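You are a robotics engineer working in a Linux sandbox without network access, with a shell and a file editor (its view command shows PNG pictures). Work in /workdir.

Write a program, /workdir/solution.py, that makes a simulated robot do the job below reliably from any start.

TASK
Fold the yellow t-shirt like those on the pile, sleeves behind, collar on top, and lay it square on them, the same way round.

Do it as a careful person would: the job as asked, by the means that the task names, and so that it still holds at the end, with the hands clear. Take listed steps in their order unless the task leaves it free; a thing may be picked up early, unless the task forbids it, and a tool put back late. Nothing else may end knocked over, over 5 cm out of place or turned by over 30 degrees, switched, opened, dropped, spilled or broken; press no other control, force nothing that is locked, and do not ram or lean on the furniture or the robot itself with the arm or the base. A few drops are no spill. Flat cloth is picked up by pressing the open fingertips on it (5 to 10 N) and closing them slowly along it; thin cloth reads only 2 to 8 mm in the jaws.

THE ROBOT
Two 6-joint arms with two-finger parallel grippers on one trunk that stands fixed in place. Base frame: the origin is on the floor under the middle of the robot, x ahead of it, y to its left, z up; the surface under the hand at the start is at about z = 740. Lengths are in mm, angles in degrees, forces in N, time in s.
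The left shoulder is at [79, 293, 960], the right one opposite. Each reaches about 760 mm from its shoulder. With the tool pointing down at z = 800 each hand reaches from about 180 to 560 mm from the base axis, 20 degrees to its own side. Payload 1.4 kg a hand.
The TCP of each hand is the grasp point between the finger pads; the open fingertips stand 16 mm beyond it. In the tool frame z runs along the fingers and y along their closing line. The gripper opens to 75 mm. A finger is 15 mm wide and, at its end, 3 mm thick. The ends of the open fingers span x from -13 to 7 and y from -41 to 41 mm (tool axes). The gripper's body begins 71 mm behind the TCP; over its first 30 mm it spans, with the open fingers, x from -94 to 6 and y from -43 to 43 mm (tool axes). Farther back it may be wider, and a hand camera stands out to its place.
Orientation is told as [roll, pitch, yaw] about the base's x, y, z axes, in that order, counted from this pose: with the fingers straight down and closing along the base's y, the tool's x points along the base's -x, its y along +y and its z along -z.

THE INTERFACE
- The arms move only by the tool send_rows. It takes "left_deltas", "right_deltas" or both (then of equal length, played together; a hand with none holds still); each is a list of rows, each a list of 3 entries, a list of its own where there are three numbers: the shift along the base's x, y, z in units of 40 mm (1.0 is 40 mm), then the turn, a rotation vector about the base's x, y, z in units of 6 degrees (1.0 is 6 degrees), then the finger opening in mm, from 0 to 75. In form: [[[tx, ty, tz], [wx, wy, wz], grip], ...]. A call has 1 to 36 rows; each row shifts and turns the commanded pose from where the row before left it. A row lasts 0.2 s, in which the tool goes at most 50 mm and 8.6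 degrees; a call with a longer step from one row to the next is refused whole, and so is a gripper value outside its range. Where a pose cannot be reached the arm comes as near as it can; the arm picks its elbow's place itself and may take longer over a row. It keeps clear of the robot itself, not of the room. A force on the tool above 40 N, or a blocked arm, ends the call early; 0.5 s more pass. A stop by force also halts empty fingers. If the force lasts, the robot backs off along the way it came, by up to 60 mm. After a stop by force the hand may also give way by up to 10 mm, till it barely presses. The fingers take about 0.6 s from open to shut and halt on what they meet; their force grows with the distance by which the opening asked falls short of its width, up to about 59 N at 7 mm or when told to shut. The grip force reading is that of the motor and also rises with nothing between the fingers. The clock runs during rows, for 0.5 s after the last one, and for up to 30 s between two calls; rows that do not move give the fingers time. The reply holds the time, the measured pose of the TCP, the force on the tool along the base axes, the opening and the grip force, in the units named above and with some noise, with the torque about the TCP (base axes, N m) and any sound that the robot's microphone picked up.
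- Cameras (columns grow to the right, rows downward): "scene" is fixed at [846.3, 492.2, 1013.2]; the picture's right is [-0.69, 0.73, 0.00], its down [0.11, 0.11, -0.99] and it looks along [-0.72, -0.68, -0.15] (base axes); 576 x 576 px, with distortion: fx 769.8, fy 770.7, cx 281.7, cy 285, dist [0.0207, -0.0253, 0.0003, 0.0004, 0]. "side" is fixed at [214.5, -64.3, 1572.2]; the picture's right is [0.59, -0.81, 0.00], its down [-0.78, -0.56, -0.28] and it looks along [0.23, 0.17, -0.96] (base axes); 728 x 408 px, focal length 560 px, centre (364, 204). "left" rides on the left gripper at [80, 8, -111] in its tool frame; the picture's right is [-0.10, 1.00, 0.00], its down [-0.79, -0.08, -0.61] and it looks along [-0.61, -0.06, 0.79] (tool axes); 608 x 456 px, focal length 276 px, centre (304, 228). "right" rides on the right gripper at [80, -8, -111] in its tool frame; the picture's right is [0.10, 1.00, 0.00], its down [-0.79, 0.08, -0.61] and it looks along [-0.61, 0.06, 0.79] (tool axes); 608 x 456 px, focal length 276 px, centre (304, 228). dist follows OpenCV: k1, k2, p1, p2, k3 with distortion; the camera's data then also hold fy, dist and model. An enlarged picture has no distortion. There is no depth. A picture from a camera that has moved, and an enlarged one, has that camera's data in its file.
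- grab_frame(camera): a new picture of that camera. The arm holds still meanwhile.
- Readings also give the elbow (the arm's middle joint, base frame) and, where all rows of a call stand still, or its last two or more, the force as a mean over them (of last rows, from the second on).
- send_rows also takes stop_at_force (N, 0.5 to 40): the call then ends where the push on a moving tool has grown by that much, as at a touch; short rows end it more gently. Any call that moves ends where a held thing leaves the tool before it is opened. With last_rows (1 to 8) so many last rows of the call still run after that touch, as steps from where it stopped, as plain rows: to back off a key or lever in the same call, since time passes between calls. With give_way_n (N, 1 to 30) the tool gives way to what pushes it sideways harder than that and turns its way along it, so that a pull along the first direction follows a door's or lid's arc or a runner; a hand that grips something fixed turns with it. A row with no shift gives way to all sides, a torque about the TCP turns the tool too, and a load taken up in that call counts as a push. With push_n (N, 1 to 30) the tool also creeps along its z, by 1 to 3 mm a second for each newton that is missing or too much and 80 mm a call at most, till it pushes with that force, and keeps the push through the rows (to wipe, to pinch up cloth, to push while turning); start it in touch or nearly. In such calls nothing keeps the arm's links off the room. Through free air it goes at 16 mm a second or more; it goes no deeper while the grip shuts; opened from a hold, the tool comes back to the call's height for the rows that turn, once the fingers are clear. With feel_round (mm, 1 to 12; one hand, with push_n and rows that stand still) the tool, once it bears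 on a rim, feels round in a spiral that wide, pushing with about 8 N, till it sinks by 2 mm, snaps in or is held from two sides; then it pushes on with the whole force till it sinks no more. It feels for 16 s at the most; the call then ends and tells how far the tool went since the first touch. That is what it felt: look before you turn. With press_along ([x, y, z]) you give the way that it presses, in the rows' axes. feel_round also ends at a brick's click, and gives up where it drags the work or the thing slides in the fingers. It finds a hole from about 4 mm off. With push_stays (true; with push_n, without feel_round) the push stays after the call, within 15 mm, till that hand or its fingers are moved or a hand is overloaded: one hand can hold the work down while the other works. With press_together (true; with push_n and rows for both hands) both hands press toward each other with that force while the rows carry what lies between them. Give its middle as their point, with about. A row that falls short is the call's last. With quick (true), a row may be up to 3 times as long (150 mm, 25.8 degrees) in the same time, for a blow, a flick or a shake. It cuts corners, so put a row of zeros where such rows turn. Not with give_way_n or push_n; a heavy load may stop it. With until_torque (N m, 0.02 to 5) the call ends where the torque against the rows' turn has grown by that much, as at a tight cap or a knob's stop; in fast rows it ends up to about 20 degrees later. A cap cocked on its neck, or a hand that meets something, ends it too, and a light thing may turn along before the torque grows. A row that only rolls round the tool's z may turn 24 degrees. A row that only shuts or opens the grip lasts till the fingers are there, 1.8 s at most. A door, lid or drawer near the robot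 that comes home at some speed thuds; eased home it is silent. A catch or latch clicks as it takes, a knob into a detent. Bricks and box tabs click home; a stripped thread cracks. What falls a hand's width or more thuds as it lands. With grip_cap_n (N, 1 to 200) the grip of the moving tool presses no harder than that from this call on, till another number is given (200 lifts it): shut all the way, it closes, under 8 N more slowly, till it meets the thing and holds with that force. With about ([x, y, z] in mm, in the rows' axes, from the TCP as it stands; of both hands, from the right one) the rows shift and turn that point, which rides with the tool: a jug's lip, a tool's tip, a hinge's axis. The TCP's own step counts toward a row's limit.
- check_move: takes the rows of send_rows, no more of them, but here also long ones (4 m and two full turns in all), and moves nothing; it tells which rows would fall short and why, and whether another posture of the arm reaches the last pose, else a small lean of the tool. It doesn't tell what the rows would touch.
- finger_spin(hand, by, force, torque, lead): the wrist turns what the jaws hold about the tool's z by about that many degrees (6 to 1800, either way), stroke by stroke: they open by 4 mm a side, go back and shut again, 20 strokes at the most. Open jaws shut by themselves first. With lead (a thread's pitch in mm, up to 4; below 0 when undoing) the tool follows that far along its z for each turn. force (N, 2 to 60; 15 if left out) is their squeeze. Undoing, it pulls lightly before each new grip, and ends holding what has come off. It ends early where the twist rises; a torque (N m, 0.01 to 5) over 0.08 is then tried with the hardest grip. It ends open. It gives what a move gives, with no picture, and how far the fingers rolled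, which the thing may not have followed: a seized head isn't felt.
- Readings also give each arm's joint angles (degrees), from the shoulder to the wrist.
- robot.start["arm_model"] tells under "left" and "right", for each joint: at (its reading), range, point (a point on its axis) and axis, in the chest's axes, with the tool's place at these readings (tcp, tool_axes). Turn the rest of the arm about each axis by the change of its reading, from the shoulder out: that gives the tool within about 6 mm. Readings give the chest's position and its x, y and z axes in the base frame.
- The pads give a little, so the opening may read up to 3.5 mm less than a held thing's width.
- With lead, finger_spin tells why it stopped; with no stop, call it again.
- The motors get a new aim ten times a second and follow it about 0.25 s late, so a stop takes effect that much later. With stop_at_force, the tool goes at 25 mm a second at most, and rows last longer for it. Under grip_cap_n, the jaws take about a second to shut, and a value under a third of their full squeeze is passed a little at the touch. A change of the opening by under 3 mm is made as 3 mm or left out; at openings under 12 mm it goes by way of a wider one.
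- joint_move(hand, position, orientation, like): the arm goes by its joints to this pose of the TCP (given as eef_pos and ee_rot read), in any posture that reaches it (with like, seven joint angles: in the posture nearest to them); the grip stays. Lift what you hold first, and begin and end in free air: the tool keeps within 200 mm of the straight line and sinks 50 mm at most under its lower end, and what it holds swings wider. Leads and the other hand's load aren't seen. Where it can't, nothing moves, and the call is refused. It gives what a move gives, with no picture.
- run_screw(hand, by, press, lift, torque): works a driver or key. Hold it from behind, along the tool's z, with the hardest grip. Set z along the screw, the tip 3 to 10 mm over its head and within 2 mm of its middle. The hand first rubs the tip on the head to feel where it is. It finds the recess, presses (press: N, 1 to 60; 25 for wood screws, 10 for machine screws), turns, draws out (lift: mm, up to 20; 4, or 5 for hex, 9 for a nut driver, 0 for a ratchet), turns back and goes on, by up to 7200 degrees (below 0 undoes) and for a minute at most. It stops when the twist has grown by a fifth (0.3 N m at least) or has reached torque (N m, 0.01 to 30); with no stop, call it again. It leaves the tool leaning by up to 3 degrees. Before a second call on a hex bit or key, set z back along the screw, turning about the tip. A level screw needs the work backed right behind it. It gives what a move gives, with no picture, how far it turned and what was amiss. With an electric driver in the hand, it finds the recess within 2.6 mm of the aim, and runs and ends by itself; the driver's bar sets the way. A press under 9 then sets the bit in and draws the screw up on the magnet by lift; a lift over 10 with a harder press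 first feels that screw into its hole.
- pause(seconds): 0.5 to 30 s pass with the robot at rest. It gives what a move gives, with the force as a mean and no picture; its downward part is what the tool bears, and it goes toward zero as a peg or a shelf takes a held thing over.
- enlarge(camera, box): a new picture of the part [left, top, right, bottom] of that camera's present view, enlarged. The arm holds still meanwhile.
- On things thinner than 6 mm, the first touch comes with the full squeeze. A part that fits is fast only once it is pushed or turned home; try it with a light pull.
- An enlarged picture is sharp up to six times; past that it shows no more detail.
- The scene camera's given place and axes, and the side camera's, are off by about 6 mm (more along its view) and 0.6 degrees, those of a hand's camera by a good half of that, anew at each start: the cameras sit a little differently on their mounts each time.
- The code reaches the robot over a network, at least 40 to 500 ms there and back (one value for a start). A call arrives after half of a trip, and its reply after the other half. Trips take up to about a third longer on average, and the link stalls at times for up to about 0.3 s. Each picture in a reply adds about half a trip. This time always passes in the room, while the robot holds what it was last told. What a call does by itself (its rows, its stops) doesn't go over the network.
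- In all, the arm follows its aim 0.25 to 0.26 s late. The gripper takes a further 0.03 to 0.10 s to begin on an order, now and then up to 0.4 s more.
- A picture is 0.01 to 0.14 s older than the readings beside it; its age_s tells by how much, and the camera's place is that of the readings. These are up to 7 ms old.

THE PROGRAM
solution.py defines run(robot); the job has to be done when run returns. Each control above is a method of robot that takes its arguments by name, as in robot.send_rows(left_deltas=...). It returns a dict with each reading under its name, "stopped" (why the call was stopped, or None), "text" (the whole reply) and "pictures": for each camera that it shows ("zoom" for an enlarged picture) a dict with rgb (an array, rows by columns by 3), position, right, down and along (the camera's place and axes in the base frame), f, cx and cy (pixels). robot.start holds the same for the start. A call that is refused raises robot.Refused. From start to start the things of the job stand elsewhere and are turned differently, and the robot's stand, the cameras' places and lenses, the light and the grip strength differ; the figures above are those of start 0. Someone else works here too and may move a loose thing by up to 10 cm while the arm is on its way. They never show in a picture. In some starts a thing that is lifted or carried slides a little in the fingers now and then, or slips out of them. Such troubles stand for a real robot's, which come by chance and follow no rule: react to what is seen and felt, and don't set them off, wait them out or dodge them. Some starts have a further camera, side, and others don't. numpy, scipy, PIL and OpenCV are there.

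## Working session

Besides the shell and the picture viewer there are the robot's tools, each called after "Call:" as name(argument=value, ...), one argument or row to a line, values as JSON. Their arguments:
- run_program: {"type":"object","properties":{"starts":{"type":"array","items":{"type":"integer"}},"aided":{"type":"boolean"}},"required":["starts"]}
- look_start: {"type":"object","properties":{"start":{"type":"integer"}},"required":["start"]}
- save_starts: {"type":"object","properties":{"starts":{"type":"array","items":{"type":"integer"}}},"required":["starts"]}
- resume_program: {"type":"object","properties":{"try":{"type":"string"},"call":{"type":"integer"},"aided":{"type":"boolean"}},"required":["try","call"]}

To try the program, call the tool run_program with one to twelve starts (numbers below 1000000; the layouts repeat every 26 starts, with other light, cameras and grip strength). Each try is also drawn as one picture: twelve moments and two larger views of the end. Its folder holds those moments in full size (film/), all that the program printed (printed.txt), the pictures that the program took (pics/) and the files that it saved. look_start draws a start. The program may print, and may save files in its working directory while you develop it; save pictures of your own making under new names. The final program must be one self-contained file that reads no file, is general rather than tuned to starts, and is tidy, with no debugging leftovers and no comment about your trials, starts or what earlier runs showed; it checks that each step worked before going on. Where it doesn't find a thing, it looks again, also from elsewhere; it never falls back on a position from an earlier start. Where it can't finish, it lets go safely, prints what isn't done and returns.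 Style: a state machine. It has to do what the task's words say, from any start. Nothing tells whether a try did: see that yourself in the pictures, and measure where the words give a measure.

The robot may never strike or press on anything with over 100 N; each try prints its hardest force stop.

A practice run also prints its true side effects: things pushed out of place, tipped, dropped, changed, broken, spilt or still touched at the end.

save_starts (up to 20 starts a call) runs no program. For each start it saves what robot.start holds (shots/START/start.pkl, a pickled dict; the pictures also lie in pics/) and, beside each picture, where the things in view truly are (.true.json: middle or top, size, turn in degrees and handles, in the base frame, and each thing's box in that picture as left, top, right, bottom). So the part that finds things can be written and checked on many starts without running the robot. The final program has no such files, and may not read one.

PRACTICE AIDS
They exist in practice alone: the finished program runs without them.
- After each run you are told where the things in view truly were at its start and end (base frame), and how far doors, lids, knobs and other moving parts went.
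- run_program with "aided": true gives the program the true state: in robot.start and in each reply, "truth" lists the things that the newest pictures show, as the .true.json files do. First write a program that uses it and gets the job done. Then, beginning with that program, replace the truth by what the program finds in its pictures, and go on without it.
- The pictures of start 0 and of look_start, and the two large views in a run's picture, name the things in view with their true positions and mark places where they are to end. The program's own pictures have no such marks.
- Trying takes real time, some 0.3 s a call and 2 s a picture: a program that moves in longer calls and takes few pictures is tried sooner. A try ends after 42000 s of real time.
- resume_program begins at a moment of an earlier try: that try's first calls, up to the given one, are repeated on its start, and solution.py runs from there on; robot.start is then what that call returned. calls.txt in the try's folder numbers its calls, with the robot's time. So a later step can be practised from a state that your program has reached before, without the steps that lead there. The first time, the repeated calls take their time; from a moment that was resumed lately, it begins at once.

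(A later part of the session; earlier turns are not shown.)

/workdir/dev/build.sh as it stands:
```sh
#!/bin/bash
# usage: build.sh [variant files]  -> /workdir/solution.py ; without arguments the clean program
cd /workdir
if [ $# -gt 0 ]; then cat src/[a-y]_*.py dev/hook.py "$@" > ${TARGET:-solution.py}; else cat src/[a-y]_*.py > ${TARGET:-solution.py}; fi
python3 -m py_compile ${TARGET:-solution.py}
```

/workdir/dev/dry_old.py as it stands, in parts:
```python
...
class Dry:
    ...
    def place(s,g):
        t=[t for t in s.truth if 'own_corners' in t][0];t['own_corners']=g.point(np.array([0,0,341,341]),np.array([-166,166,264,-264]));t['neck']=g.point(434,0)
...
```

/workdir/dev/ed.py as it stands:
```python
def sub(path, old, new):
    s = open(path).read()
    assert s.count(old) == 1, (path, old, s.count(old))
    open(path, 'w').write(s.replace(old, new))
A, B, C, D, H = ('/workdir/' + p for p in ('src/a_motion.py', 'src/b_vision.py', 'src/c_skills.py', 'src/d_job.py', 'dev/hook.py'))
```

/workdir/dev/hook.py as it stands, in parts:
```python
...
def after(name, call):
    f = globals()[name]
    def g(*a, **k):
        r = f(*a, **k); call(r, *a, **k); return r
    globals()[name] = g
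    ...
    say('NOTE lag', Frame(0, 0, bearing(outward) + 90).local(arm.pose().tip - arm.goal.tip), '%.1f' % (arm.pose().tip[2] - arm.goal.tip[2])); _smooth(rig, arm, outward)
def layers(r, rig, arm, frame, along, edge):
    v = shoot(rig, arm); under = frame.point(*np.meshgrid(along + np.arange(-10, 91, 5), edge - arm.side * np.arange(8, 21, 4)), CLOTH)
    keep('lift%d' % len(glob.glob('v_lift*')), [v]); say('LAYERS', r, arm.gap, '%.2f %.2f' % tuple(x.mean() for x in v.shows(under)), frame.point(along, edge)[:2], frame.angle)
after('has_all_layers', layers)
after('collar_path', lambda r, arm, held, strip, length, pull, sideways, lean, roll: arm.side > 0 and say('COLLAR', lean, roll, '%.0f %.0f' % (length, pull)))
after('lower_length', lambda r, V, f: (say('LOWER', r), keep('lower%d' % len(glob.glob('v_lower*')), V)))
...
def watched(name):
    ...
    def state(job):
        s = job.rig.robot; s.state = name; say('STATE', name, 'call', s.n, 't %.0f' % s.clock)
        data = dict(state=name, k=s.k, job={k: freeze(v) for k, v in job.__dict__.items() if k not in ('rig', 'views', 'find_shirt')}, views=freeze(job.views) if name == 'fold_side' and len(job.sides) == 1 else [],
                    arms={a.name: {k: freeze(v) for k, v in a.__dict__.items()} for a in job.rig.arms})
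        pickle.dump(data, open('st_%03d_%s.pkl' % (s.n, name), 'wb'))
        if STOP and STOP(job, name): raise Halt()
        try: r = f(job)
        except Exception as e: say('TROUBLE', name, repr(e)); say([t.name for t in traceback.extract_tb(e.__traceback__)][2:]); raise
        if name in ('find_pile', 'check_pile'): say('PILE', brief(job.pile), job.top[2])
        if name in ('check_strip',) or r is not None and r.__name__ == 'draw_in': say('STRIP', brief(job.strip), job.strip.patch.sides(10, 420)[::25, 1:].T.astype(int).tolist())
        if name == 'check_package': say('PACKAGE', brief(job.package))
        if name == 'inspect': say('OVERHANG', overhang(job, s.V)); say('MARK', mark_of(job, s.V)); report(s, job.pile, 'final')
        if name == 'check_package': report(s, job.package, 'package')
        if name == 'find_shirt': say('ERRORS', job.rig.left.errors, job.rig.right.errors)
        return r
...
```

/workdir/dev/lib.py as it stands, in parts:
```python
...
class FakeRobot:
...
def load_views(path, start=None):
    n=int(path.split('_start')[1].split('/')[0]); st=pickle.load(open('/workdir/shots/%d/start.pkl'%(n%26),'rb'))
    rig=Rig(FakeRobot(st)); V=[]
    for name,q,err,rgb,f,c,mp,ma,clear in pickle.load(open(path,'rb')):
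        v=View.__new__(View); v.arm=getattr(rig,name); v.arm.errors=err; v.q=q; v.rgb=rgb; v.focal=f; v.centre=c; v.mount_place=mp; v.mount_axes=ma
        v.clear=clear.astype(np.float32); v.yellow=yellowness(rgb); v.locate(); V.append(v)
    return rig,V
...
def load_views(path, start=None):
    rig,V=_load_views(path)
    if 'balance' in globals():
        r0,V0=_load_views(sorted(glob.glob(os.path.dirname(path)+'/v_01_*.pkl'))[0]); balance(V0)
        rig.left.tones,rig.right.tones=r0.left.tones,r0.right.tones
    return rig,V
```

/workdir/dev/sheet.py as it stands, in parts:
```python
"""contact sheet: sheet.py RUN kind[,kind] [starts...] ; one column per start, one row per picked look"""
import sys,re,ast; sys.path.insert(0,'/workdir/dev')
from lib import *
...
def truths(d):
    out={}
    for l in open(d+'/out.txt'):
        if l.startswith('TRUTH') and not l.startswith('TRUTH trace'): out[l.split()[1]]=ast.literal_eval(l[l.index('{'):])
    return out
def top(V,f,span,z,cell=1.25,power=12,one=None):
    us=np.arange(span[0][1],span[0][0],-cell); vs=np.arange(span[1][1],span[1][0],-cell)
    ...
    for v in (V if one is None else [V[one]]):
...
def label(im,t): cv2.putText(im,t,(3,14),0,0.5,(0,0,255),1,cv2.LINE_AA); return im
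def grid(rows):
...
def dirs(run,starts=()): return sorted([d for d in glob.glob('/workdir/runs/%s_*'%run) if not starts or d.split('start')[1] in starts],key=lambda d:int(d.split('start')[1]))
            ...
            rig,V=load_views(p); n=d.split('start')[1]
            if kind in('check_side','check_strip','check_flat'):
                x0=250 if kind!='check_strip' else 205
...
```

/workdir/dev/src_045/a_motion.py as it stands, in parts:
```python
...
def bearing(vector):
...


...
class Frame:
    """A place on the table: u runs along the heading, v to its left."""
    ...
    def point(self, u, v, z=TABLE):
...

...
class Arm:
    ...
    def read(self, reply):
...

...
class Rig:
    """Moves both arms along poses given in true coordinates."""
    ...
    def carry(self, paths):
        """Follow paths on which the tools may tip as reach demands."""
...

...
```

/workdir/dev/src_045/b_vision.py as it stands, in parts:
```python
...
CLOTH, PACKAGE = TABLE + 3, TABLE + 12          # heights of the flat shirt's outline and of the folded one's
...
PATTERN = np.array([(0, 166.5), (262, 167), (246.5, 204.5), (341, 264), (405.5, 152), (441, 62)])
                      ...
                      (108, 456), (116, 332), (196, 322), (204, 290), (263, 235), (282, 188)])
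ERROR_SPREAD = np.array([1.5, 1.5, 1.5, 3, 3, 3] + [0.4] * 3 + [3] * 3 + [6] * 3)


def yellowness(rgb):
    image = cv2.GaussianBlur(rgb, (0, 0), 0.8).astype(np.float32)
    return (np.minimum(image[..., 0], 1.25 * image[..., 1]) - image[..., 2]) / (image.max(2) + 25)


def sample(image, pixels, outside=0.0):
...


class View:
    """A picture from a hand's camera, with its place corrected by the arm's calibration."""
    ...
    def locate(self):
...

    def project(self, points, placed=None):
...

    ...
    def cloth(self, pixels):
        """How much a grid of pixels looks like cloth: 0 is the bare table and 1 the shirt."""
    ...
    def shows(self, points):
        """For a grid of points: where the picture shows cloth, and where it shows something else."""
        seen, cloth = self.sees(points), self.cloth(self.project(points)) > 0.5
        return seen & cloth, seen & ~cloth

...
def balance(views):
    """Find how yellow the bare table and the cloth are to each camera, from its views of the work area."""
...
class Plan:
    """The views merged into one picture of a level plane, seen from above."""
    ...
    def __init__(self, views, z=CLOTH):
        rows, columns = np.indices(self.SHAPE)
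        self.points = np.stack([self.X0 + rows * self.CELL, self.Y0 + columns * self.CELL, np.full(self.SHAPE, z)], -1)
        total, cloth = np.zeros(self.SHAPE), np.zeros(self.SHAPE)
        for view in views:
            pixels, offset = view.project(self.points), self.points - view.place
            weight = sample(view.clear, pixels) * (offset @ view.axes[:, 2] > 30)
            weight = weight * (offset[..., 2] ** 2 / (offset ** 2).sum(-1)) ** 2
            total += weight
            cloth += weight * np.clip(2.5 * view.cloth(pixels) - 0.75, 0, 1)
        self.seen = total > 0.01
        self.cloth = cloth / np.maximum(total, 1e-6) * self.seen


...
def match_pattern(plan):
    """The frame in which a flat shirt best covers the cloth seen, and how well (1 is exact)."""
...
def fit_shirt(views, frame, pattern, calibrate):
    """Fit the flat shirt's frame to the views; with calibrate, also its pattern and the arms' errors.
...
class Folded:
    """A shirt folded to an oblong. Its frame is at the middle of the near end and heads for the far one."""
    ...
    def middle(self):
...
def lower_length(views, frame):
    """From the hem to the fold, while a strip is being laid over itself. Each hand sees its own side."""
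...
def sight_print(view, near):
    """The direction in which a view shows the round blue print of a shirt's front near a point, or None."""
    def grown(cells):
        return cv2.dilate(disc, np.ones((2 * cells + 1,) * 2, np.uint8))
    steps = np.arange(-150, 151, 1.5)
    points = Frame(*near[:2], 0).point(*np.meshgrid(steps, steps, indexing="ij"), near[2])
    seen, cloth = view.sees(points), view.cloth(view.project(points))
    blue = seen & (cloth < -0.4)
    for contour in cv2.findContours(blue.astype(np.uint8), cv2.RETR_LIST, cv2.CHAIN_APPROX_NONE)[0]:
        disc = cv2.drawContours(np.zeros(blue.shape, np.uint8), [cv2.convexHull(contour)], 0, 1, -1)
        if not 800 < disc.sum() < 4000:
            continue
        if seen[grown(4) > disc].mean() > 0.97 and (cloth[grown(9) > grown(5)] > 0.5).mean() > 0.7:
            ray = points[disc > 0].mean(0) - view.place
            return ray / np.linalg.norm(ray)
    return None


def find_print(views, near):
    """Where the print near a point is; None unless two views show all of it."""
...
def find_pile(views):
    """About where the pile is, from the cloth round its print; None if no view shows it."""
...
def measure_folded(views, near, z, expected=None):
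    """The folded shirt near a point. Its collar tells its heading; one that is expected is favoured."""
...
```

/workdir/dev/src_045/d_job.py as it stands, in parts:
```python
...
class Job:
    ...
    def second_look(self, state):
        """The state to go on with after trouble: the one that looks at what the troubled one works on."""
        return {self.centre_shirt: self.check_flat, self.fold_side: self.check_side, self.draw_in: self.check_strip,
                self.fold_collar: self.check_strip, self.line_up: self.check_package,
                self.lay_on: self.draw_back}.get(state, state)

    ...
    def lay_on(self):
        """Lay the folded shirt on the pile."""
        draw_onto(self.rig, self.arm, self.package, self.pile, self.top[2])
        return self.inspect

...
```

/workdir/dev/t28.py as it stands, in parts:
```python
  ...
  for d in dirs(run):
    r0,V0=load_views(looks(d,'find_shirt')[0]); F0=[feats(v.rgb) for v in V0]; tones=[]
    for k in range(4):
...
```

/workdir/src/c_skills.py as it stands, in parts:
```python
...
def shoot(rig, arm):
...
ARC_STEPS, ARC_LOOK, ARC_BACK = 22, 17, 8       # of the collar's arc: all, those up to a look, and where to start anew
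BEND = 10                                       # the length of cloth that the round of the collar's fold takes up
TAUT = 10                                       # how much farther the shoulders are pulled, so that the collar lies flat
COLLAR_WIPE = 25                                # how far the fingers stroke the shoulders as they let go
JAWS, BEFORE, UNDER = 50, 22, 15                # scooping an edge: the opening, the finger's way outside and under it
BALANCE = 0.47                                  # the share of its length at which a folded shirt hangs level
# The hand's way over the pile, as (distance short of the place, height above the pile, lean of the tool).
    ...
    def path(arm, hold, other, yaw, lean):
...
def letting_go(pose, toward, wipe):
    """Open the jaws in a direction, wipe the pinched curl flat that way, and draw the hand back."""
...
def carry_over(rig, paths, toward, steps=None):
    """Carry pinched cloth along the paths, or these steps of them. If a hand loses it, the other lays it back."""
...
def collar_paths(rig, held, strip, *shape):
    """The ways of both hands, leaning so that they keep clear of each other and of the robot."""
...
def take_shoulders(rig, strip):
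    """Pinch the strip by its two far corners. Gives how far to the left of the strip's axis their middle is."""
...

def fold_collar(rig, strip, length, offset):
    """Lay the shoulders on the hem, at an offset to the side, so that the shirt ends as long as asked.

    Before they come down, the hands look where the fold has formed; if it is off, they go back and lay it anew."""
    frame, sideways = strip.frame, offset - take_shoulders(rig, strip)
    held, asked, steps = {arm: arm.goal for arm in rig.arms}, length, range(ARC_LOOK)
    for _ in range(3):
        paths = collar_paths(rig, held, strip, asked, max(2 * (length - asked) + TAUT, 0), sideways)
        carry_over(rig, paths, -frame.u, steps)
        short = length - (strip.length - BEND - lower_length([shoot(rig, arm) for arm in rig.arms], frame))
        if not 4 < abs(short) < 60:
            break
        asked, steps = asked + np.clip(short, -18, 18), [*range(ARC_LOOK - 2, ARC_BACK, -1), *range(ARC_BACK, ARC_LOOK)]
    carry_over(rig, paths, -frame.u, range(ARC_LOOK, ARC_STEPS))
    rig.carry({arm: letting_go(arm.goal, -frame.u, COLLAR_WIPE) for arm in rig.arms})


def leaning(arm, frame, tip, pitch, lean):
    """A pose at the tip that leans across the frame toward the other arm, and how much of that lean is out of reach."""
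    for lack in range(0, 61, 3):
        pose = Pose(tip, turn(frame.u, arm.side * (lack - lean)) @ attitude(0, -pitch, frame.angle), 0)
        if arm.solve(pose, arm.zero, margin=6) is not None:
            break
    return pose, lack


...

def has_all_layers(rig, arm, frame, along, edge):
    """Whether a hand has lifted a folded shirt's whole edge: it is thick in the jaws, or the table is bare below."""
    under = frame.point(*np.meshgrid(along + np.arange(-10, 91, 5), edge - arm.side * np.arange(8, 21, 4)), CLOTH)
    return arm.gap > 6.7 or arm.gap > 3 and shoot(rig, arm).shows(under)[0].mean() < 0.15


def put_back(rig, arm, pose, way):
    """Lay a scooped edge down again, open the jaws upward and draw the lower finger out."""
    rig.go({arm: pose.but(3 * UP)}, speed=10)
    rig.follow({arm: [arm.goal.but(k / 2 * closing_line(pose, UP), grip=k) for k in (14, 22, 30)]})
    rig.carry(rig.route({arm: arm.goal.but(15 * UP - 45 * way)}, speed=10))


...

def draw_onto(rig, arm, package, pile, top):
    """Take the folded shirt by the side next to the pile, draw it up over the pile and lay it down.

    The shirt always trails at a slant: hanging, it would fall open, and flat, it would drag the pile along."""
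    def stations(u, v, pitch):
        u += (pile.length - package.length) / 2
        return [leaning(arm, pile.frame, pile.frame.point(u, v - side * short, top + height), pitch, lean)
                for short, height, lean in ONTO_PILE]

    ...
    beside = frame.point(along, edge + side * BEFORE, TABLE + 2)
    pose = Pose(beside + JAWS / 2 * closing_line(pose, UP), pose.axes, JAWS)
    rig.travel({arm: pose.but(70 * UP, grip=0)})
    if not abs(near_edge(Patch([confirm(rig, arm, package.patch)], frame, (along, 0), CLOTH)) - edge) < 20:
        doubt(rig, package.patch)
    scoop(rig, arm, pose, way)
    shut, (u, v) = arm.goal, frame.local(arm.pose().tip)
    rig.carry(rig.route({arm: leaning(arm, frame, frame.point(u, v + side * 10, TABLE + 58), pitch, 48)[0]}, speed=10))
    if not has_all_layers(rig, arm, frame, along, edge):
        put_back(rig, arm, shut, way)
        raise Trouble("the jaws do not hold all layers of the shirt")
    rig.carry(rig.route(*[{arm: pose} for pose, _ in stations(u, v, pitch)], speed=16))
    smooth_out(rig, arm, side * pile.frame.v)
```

```bash
cd /workdir && cat > dev/t30.py <<'E'
"""offline measures on all saved looks -> pickle, to compare two versions of the vision code"""
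import sys; sys.path.insert(0,'/workdir/dev')
from sheet import *
out={}
for run in sys.argv[2:]:
  for d in dirs(run):
    T=truths(d); n=d[-4:]
    for p in sorted(glob.glob(d+'/v_*.pkl')):
        key=os.path.basename(p)[2:-4]; kind=key[3:]
        if key.startswith('lift') or kind in('check_flat','check_side','draw_back'): continue
        rig,V=load_views(p); t=T.get(key)
        try:
            if key.startswith('lower'): r=[lower_length(V,Frame(242,(V[0].place[1]+V[1].place[1])/2,0))]
            elif kind=='find_shirt':
                for a in rig.arms: a.errors=np.zeros(15)
                for v in V: v.locate()
                f,like=match_pattern(Plan(V)); f,_,share=fit_shirt(V,f,PATTERN,True); q=find_pile(V); r=[*f.origin[:2],f.angle,like*100,share*100,100*(q is None)]
            elif kind=='check_strip': k=Folded(V,np.array(t['centre']),0,CLOTH,300); r=[*k.middle()[:2],k.frame.angle,k.length,k.width]
            elif kind=='check_package':
                c=np.array(t['centre']); k=measure_folded(V,c,PACKAGE,bearing(np.array(t['neck'])-c)); r=[*k.middle()[:2],k.frame.angle,k.length,k.width]
            else:
                c=np.array(t['pile'][0]); m=find_print(V,np.r_[c[:2],802 if kind!='inspect' else 824]); k=measure_folded(V,m,m[2]-5); r=[*k.middle()[:2],k.frame.angle,k.length,k.width,*m,k.likeness]
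        except Exception as e: r=repr(e)[:50]
        out[n,key]=r
pickle.dump(out,open('/tmp/%s.pkl'%sys.argv[1],'wb'))
E
python3 dev/t30.py old 044 046 &
sleep 5; python3 - <<'E'
import sys; sys.path.insert(0,'dev')
from ed import *
sub(B,"return (np.minimum(image[..., 0], 1.25 * image[..., 1]) - image[..., 2]) / (image.max(2) + 25)","return (image[..., 1] - image[..., 2]) / (image.max(2) + 25)")
sub(B,"def yellowness(rgb):\n",'def yellowness(rgb):\n    """Green over blue: unlike red, it also tells overexposed cloth from a table in warm light."""\n')
sub(B,"ERROR_SPREAD = np","IS_CLOTH = 0.42                                 # of the way from the table's colour to the shirt's\nERROR_SPREAD = np")
sub(B,"self.cloth(self.project(points)) > 0.5","self.cloth(self.project(points)) > IS_CLOTH")
sub(B,"np.clip(2.5 * view.cloth(pixels) - 0.75, 0, 1)","np.clip(2.5 * (view.cloth(pixels) - IS_CLOTH) + 0.5, 0, 1)")
sub(B,"(cloth[grown(9) > grown(5)] > 0.5)","(cloth[grown(9) > grown(5)] > IS_CLOTH)")
s=open(C).read()
a=s.index("def has_all_layers"); b=s.index("def put_back"); s=s[:a]+s[b:]
a=s.index("def fold_collar"); b=s.index("def leaning")
s=s[:a]+'''def fold_collar(rig, strip, length, offset):
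    """Lay the shoulders on the hem, at an offset to the side, so that the shirt ends as long as asked.

    Before they come down, the hands look where the fold has formed; if it is off, they go back and lay it anew."""
    def arc(asked, pull, steps):
        carry_over(rig, collar_paths(rig, held, strip, asked, pull, sideways), -frame.u, steps)

    def upper_length():
        return strip.length - BEND - lower_length([shoot(rig, arm) for arm in rig.arms], frame)
    frame, sideways = strip.frame, offset - take_shoulders(rig, strip)
    held = {arm: arm.goal for arm in rig.arms}
    wanted = asked = length - ROLL_ON
    arc(asked, TAUT, range(ARC_LOOK))
    formed = upper_length()
    if 8 < abs(wanted - formed) < 60:
        asked = wanted + np.clip(wanted - formed, -18, 18)
        arc(asked, 0, [*range(ARC_LOOK - 2, ARC_BACK, -1), *range(ARC_BACK, ARC_LOOK)])
        formed = upper_length()
    arc(asked, max(2 * (np.clip(formed, wanted, wanted + 8) - asked) + TAUT, 0), range(ARC_LOOK, ARC_STEPS))
    rig.carry({arm: letting_go(arm.goal, -frame.u, COLLAR_WIPE) for arm in rig.arms})


'''+s[b:]
open(C,'w').write(s)
sub(C,"TAUT = 10                                       # how much farther the shoulders are pulled, so that the collar lies flat","TAUT, ROLL_ON = 16, 6                           # the pull that lays the collar flat, and how far it rolls the fold on")
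sub(C,"BALANCE = 0.47  ","ALL_PLIES = (6.0, 5.5, 4.5)                     # the jaws' least opening on a folded shirt, try by try\nBALANCE = 0.47  ")
sub(C,"def draw_onto(rig, arm, package, pile, top):","def draw_onto(rig, arm, package, pile, top, thickness):")
sub(C,"if not has_all_layers(rig, arm, frame, along, edge):","if arm.gap < thickness:")
sub(D,"self.pile, self.top[2])\n        return self.inspect",'self.pile, self.top[2], ALL_PLIES[self.troubles["lay_on"]])\n        return self.inspect')
s=open(H).read(); a=s.index("def layers("); b=s.index("after('collar_path'"); open(H,'w').write(s[:a]+s[b:])
E
timeout 560 python3 dev/t30.py new 044 046; wait
cat > dev/t31.py <<'E'
import pickle,numpy as np
np.set_printoptions(linewidth=200,formatter={'float':lambda v:'%.1f'%v})
a,b=(pickle.load(open('/tmp/%s.pkl'%k,'rb')) for k in('old','new')); D={}
for k in a:
    if isinstance(a[k],str) or isinstance(b[k],str):
        if not(isinstance(a[k],str) and isinstance(b[k],str)): print(k,a[k] if isinstance(a[k],str) else 'ok',b[k] if isinstance(b[k],str) else 'ok')
        else: print(k,'both',end='; ')
        continue
    d=np.array(b[k])-np.array(a[k]); D.setdefault(k[1][3:] if k[1][0]!='l' else 'lower',[]).append(d)
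    if np.abs(d).max()>5: print(k,np.array(a[k]),np.array(b[k]))
for k in D: print(k,len(D[k]),np.median(D[k],0),np.mean(D[k],0))
E
python3 dev/t31.py
```

```text
('2928', '09_check_package') [549.9 -73.8 -42.2 214.9 188.0] [552.2 -72.4 -42.6 214.4 194.0]
('2928', '10_check_package') [545.0 -107.1 -48.5 164.9 108.0] [560.0 -69.0 -35.5 214.5 194.0]
('2928', '11_check_package') [563.7 -70.3 -22.6 190.3 178.0] [570.9 -39.5 -17.7 213.5 194.0]
('2928', '13_inspect') TypeError("'NoneType' object is not subscriptable" ok
('2928', 'lower0') [197.0] [202.5]
('2928', 'lower1') [203.0] [216.0]
('2928', 'lower2') [210.0] [219.0]
find_shirt 24 [-0.1 0.0 -0.0 0.1 0.0 0.0] [-0.1 -0.0 -0.0 0.2 0.0 0.0]
find_pile 24 [0.1 -0.1 -0.0 0.3 0.0 0.1 0.0 0.0 0.0] [0.1 -0.1 -0.0 0.3 0.4 0.1 -0.0 -0.0 0.0]
check_strip 24 [0.0 0.0 -0.0 0.8 0.0] [-0.0 0.0 0.0 1.0 0.1]
check_package 75 [-0.0 0.0 -0.0 0.6 0.0] [0.3 0.9 0.2 1.7 1.8]
check_pile 31 [0.1 -0.1 -0.0 0.3 0.0 0.1 0.0 0.1 0.0] [0.1 -0.1 -0.0 0.4 0.3 0.1 0.0 0.0 0.0]
inspect 23 [-0.0 0.1 0.1 0.9 0.0 0.0 0.0 -0.0 0.0] [-0.0 0.1 0.0 0.9 0.5 0.0 0.1 -0.0 0.0]
lower 41 [1.0] [1.7]
```

```bash
cd /workdir && dev/build.sh dev/v0.py && python3 dev/dry.py 2 | tail -3; dev/build.sh; awk 'length>120' solution.py
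```

```text
The shirt lies folded on the pile.
dry 2 sim 257 s, real 11 s
```

Call:
save_starts(
  starts=[6000,6001,6002,6003,6004,6005,6006,6007,6008,6009,6010,6011,6012,6013,6014,6015,6016,6017,6018,6019],
)

```text
shots/6000: start.pkl, pics/000_scene.true.json, pics/000_right.true.json, pics/000_left.true.json, pics/000_side.true.json
shots/6001: start.pkl, pics/000_scene.true.json, pics/000_right.true.json, pics/000_left.true.json, pics/000_side.true.json
shots/6002: start.pkl, pics/000_scene.true.json, pics/000_right.true.json, pics/000_left.true.json, pics/000_side.true.json
shots/6003: start.pkl, pics/000_scene.true.json, pics/000_right.true.json, pics/000_left.true.json, pics/000_side.true.json
shots/6004: start.pkl, pics/000_scene.true.json, pics/000_right.true.json, pics/000_left.true.json, pics/000_side.true.json
shots/6005: start.pkl, pics/000_scene.true.json, pics/000_right.true.json, pics/000_left.true.json, pics/000_side.true.json
shots/6006: start.pkl, pics/000_scene.true.json, pics/000_right.true.json, pics/000_left.true.json, pics/000_side.true.json
shots/6007: start.pkl, pics/000_scene.true.json, pics/000_right.true.json, pics/000_left.true.json, pics/000_side.true.json
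shots/6008: start.pkl, pics/000_scene.true.json, pics/000_right.true.json, pics/000_left.true.json, pics/000_side.true.json
shots/6009: start.pkl, pics/000_scene.true.json, pics/000_right.true.json, pics/000_left.true.json, pics/000_side.true.json
shots/6010: start.pkl, pics/000_scene.true.json, pics/000_right.true.json, pics/000_left.true.json, pics/000_side.true.json
shots/6011: start.pkl, pics/000_scene.true.json, pics/000_right.true.json, pics/000_left.true.json, pics/000_side.true.json
shots/6012: start.pkl, pics/000_scene.true.json, pics/000_right.true.json, pics/000_left.true.json, pics/000_side.true.json
shots/6013: start.pkl, pics/000_scene.true.json, pics/000_right.true.json, pics/000_left.true.json, pics/000_side.true.json
shots/6014: start.pkl, pics/000_scene.true.json, pics/000_right.true.json, pics/000_left.true.json, pics/000_side.true.json
shots/6015: start.pkl, pics/000_scene.true.json, pics/000_right.true.json, pics/000_left.true.json, pics/000_side.true.json
shots/6016: start.pkl, pics/000_scene.true.json, pics/000_right.true.json, pics/000_left.true.json, pics/000_side.true.json
shots/6017: start.pkl, pics/000_scene.true.json, pics/000_right.true.json, pics/000_left.true.json, pics/000_side.true.json
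shots/6018: start.pkl, pics/000_scene.true.json, pics/000_right.true.json, pics/000_left.true.json, pics/000_side.true.json
shots/6019: start.pkl, pics/000_scene.true.json, pics/000_right.true.json, pics/000_left.true.json, pics/000_side.true.json
```

Call:
save_starts(
  starts=[6020,6021,6022,6023,6024,6025,6026,6027,6028,6029,6030,6031,6032,6033,6034,6035,6036,6037,6038,6039],
)

```text
shots/6020: start.pkl, pics/000_scene.true.json, pics/000_right.true.json, pics/000_left.true.json, pics/000_side.true.json
shots/6021: start.pkl, pics/000_scene.true.json, pics/000_right.true.json, pics/000_left.true.json, pics/000_side.true.json
shots/6022: start.pkl, pics/000_scene.true.json, pics/000_right.true.json, pics/000_left.true.json, pics/000_side.true.json
shots/6023: start.pkl, pics/000_scene.true.json, pics/000_right.true.json, pics/000_left.true.json, pics/000_side.true.json
shots/6024: start.pkl, pics/000_scene.true.json, pics/000_right.true.json, pics/000_left.true.json, pics/000_side.true.json
shots/6025: start.pkl, pics/000_scene.true.json, pics/000_right.true.json, pics/000_left.true.json, pics/000_side.true.json
shots/6026: start.pkl, pics/000_scene.true.json, pics/000_right.true.json, pics/000_left.true.json, pics/000_side.true.json
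shots/6027: start.pkl, pics/000_scene.true.json, pics/000_right.true.json, pics/000_left.true.json, pics/000_side.true.json
shots/6028: start.pkl, pics/000_scene.true.json, pics/000_right.true.json, pics/000_left.true.json, pics/000_side.true.json
shots/6029: start.pkl, pics/000_scene.true.json, pics/000_right.true.json, pics/000_left.true.json, pics/000_side.true.json
shots/6030: start.pkl, pics/000_scene.true.json, pics/000_right.true.json, pics/000_left.true.json, pics/000_side.true.json
shots/6031: start.pkl, pics/000_scene.true.json, pics/000_right.true.json, pics/000_left.true.json, pics/000_side.true.json
shots/6032: start.pkl, pics/000_scene.true.json, pics/000_right.true.json, pics/000_left.true.json, pics/000_side.true.json
shots/6033: start.pkl, pics/000_scene.true.json, pics/000_right.true.json, pics/000_left.true.json, pics/000_side.true.json
shots/6034: start.pkl, pics/000_scene.true.json, pics/000_right.true.json, pics/000_left.true.json, pics/000_side.true.json
shots/6035: start.pkl, pics/000_scene.true.json, pics/000_right.true.json, pics/000_left.true.json, pics/000_side.true.json
shots/6036: start.pkl, pics/000_scene.true.json, pics/000_right.true.json, pics/000_left.true.json, pics/000_side.true.json
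shots/6037: start.pkl, pics/000_scene.true.json, pics/000_right.true.json, pics/000_left.true.json, pics/000_side.true.json
shots/6038: start.pkl, pics/000_scene.true.json, pics/000_right.true.json, pics/000_left.true.json, pics/000_side.true.json
shots/6039: start.pkl, pics/000_scene.true.json, pics/000_right.true.json, pics/000_left.true.json, pics/000_side.true.json
```

Call:
save_starts(
  starts=[6040,6041,6042,6043,6044,6045,6046,6047,6048,6049,6050,6051,6052,6053,6054,6055,6056,6057,6058,6059],
)

```text
shots/6040: start.pkl, pics/000_scene.true.json, pics/000_right.true.json, pics/000_left.true.json, pics/000_side.true.json
shots/6041: start.pkl, pics/000_scene.true.json, pics/000_right.true.json, pics/000_left.true.json, pics/000_side.true.json
shots/6042: start.pkl, pics/000_scene.true.json, pics/000_right.true.json, pics/000_left.true.json, pics/000_side.true.json
shots/6043: start.pkl, pics/000_scene.true.json, pics/000_right.true.json, pics/000_left.true.json, pics/000_side.true.json
shots/6044: start.pkl, pics/000_scene.true.json, pics/000_right.true.json, pics/000_left.true.json, pics/000_side.true.json
shots/6045: start.pkl, pics/000_scene.true.json, pics/000_right.true.json, pics/000_left.true.json, pics/000_side.true.json
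shots/6046: start.pkl, pics/000_scene.true.json, pics/000_right.true.json, pics/000_left.true.json, pics/000_side.true.json
shots/6047: start.pkl, pics/000_scene.true.json, pics/000_right.true.json, pics/000_left.true.json, pics/000_side.true.json
shots/6048: start.pkl, pics/000_scene.true.json, pics/000_right.true.json, pics/000_left.true.json, pics/000_side.true.json
shots/6049: start.pkl, pics/000_scene.true.json, pics/000_right.true.json, pics/000_left.true.json, pics/000_side.true.json
shots/6050: start.pkl, pics/000_scene.true.json, pics/000_right.true.json, pics/000_left.true.json, pics/000_side.true.json
shots/6051: start.pkl, pics/000_scene.true.json, pics/000_right.true.json, pics/000_left.true.json, pics/000_side.true.json
shots/6052: start.pkl, pics/000_scene.true.json, pics/000_right.true.json, pics/000_left.true.json, pics/000_side.true.json
shots/6053: start.pkl, pics/000_scene.true.json, pics/000_right.true.json, pics/000_left.true.json, pics/000_side.true.json
shots/6054: start.pkl, pics/000_scene.true.json, pics/000_right.true.json, pics/000_left.true.json, pics/000_side.true.json
shots/6055: start.pkl, pics/000_scene.true.json, pics/000_right.true.json, pics/000_left.true.json, pics/000_side.true.json
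shots/6056: start.pkl, pics/000_scene.true.json, pics/000_right.true.json, pics/000_left.true.json, pics/000_side.true.json
shots/6057: start.pkl, pics/000_scene.true.json, pics/000_right.true.json, pics/000_left.true.json, pics/000_side.true.json
shots/6058: start.pkl, pics/000_scene.true.json, pics/000_right.true.json, pics/000_left.true.json, pics/000_side.true.json
shots/6059: start.pkl, pics/000_scene.true.json, pics/000_right.true.json, pics/000_left.true.json, pics/000_side.true.json
```

Call:
save_starts(
  starts=[6060,6061,6062,6063,6064,6065,6066,6067,6068,6069,6070,6071,6072,6073,6074,6075,6076,6077,6078,6079],
)

```text
shots/6060: start.pkl, pics/000_scene.true.json, pics/000_right.true.json, pics/000_left.true.json, pics/000_side.true.json
shots/6061: start.pkl, pics/000_scene.true.json, pics/000_right.true.json, pics/000_left.true.json, pics/000_side.true.json
shots/6062: start.pkl, pics/000_scene.true.json, pics/000_right.true.json, pics/000_left.true.json, pics/000_side.true.json
shots/6063: start.pkl, pics/000_scene.true.json, pics/000_right.true.json, pics/000_left.true.json, pics/000_side.true.json
shots/6064: start.pkl, pics/000_scene.true.json, pics/000_right.true.json, pics/000_left.true.json, pics/000_side.true.json
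shots/6065: start.pkl, pics/000_scene.true.json, pics/000_right.true.json, pics/000_left.true.json, pics/000_side.true.json
shots/6066: start.pkl, pics/000_scene.true.json, pics/000_right.true.json, pics/000_left.true.json, pics/000_side.true.json
shots/6067: start.pkl, pics/000_scene.true.json, pics/000_right.true.json, pics/000_left.true.json, pics/000_side.true.json
shots/6068: start.pkl, pics/000_scene.true.json, pics/000_right.true.json, pics/000_left.true.json, pics/000_side.true.json
shots/6069: start.pkl, pics/000_scene.true.json, pics/000_right.true.json, pics/000_left.true.json, pics/000_side.true.json
shots/6070: start.pkl, pics/000_scene.true.json, pics/000_right.true.json, pics/000_left.true.json, pics/000_side.true.json
shots/6071: start.pkl, pics/000_scene.true.json, pics/000_right.true.json, pics/000_left.true.json, pics/000_side.true.json
shots/6072: start.pkl, pics/000_scene.true.json, pics/000_right.true.json, pics/000_left.true.json, pics/000_side.true.json
shots/6073: start.pkl, pics/000_scene.true.json, pics/000_right.true.json, pics/000_left.true.json, pics/000_side.true.json
shots/6074: start.pkl, pics/000_scene.true.json, pics/000_right.true.json, pics/000_left.true.json, pics/000_side.true.json
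shots/6075: start.pkl, pics/000_scene.true.json, pics/000_right.true.json, pics/000_left.true.json, pics/000_side.true.json
shots/6076: start.pkl, pics/000_scene.true.json, pics/000_right.true.json, pics/000_left.true.json, pics/000_side.true.json
shots/6077: start.pkl, pics/000_scene.true.json, pics/000_right.true.json, pics/000_left.true.json, pics/000_side.true.json
shots/6078: start.pkl, pics/000_scene.true.json, pics/000_right.true.json, pics/000_left.true.json, pics/000_side.true.json
shots/6079: start.pkl, pics/000_scene.true.json, pics/000_right.true.json, pics/000_left.true.json, pics/000_side.true.json
```

```bash
cd /workdir && cat > dev/t32.py <<'E'
import sys; sys.path.insert(0,'/workdir/dev')
from sheet import *
R=[];I={}
for d in glob.glob('/workdir/shots/*'):
    st=pickle.load(open(d+'/start.pkl','rb')); rig=Rig(FakeRobot(st))
    for a in rig.arms:
        v=View(rig,a,st['pictures'][a.name]); balance([v]); b,c=a.tones
        pts=Frame(0,0,0).point(*np.meshgrid(np.arange(230,720,3),np.arange(-400,401,3)),CLOTH); cl,ba=v.shows(pts); px=v.project(pts); col=sample(v.rgb,px).astype(float); cl=cv2.erode(cl.astype(np.uint8),np.ones((7,7)))>0
        y=v.cloth(px)[cl]; noise=sample(np.abs(v.yellow-cv2.GaussianBlur(v.yellow,(0,0),2)),px)[cv2.erode(ba.astype(np.uint8),np.ones((9,9)))>0]
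        R.append((int(d.split('/')[-1]),a.side,b,c-b,np.median(col[cl][:,1]),np.percentile(y,3),np.median(noise)/(c-b),np.median(col[ba][:,0]/(col[ba][:,1]+1)))); I[R[-1][:2]]=v.rgb
R=np.array(R); pick=[]
for name,k in (('bare',2),('sep',3),('green',4),('low',5),('noise',6),('r/g',7)):
    o=R[R[:,k].argsort()]; print(name,' '.join('%d%s %.3g'%(r[0],'l' if r[1]>0 else 'r',r[k]) for r in o[[0,1,2,len(o)//2,-3,-2,-1]])); pick+=[tuple(o[0,:2].astype(int)),tuple(o[-1,:2].astype(int))]
ims=[label(cv2.resize(I[p][...,::-1],None,fx=.4,fy=.4,interpolation=cv2.INTER_AREA),str(int(p[0]))) for p in pick]
cv2.imwrite('/workdir/dev/v.jpg',grid([ims[:6],ims[6:]]))
E
python3 dev/t32.py
```

```text
bare 25l -0.0621 6022r -0.037 6046r -0.0251 19l 0.0482 6038l 0.113 6038r 0.115 6r 0.137
sep 6r 0.27 27l 0.276 6014l 0.28 6022l 0.338 6067r 0.391 24l 0.393 25l 0.416
green 6077l 119 6010r 128 14l 140 6069l 194 6034r 248 9l 251 6061r 254
low 6031l 0.459 6027l 0.5 6006l 0.501 5002l 0.896 6079r 0.965 6040l 0.967 20r 0.976
noise 6035r 0.00535 9l 0.00556 6042l 0.00584 22l 0.00854 5018r 0.0133 6005r 0.0142 17r 0.0164
r/g 6022r 0.907 6067r 0.913 25l 0.931 6019r 1.03 6009r 1.14 6014l 1.17 6055r 1.17
```

View /workdir/dev/v.jpg

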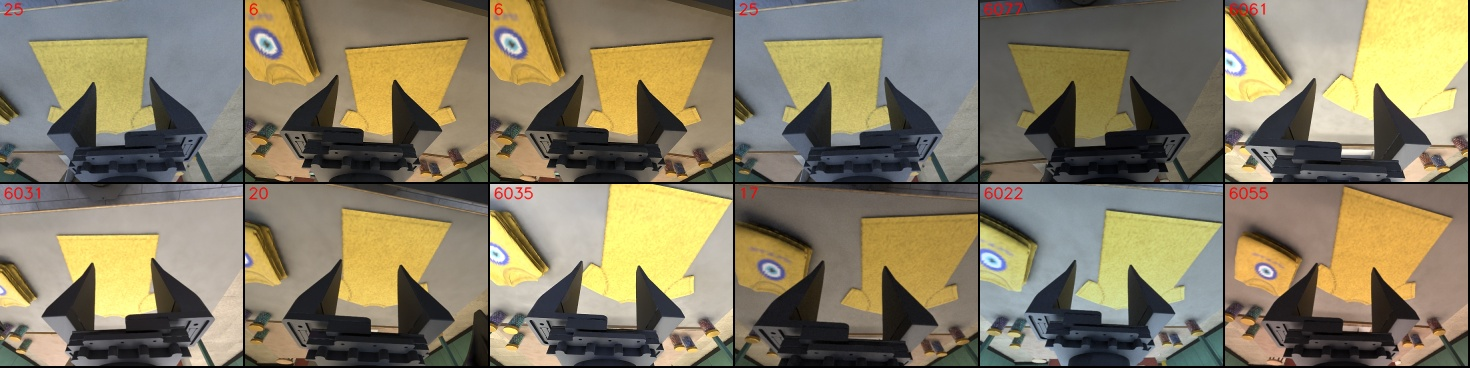

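```bash
cd /workdir && dev/build.sh dev/v0.py; rm -rf runs/044_*/pics runs/044_*/film runs/045_*/film
```

```text
(no output)
```

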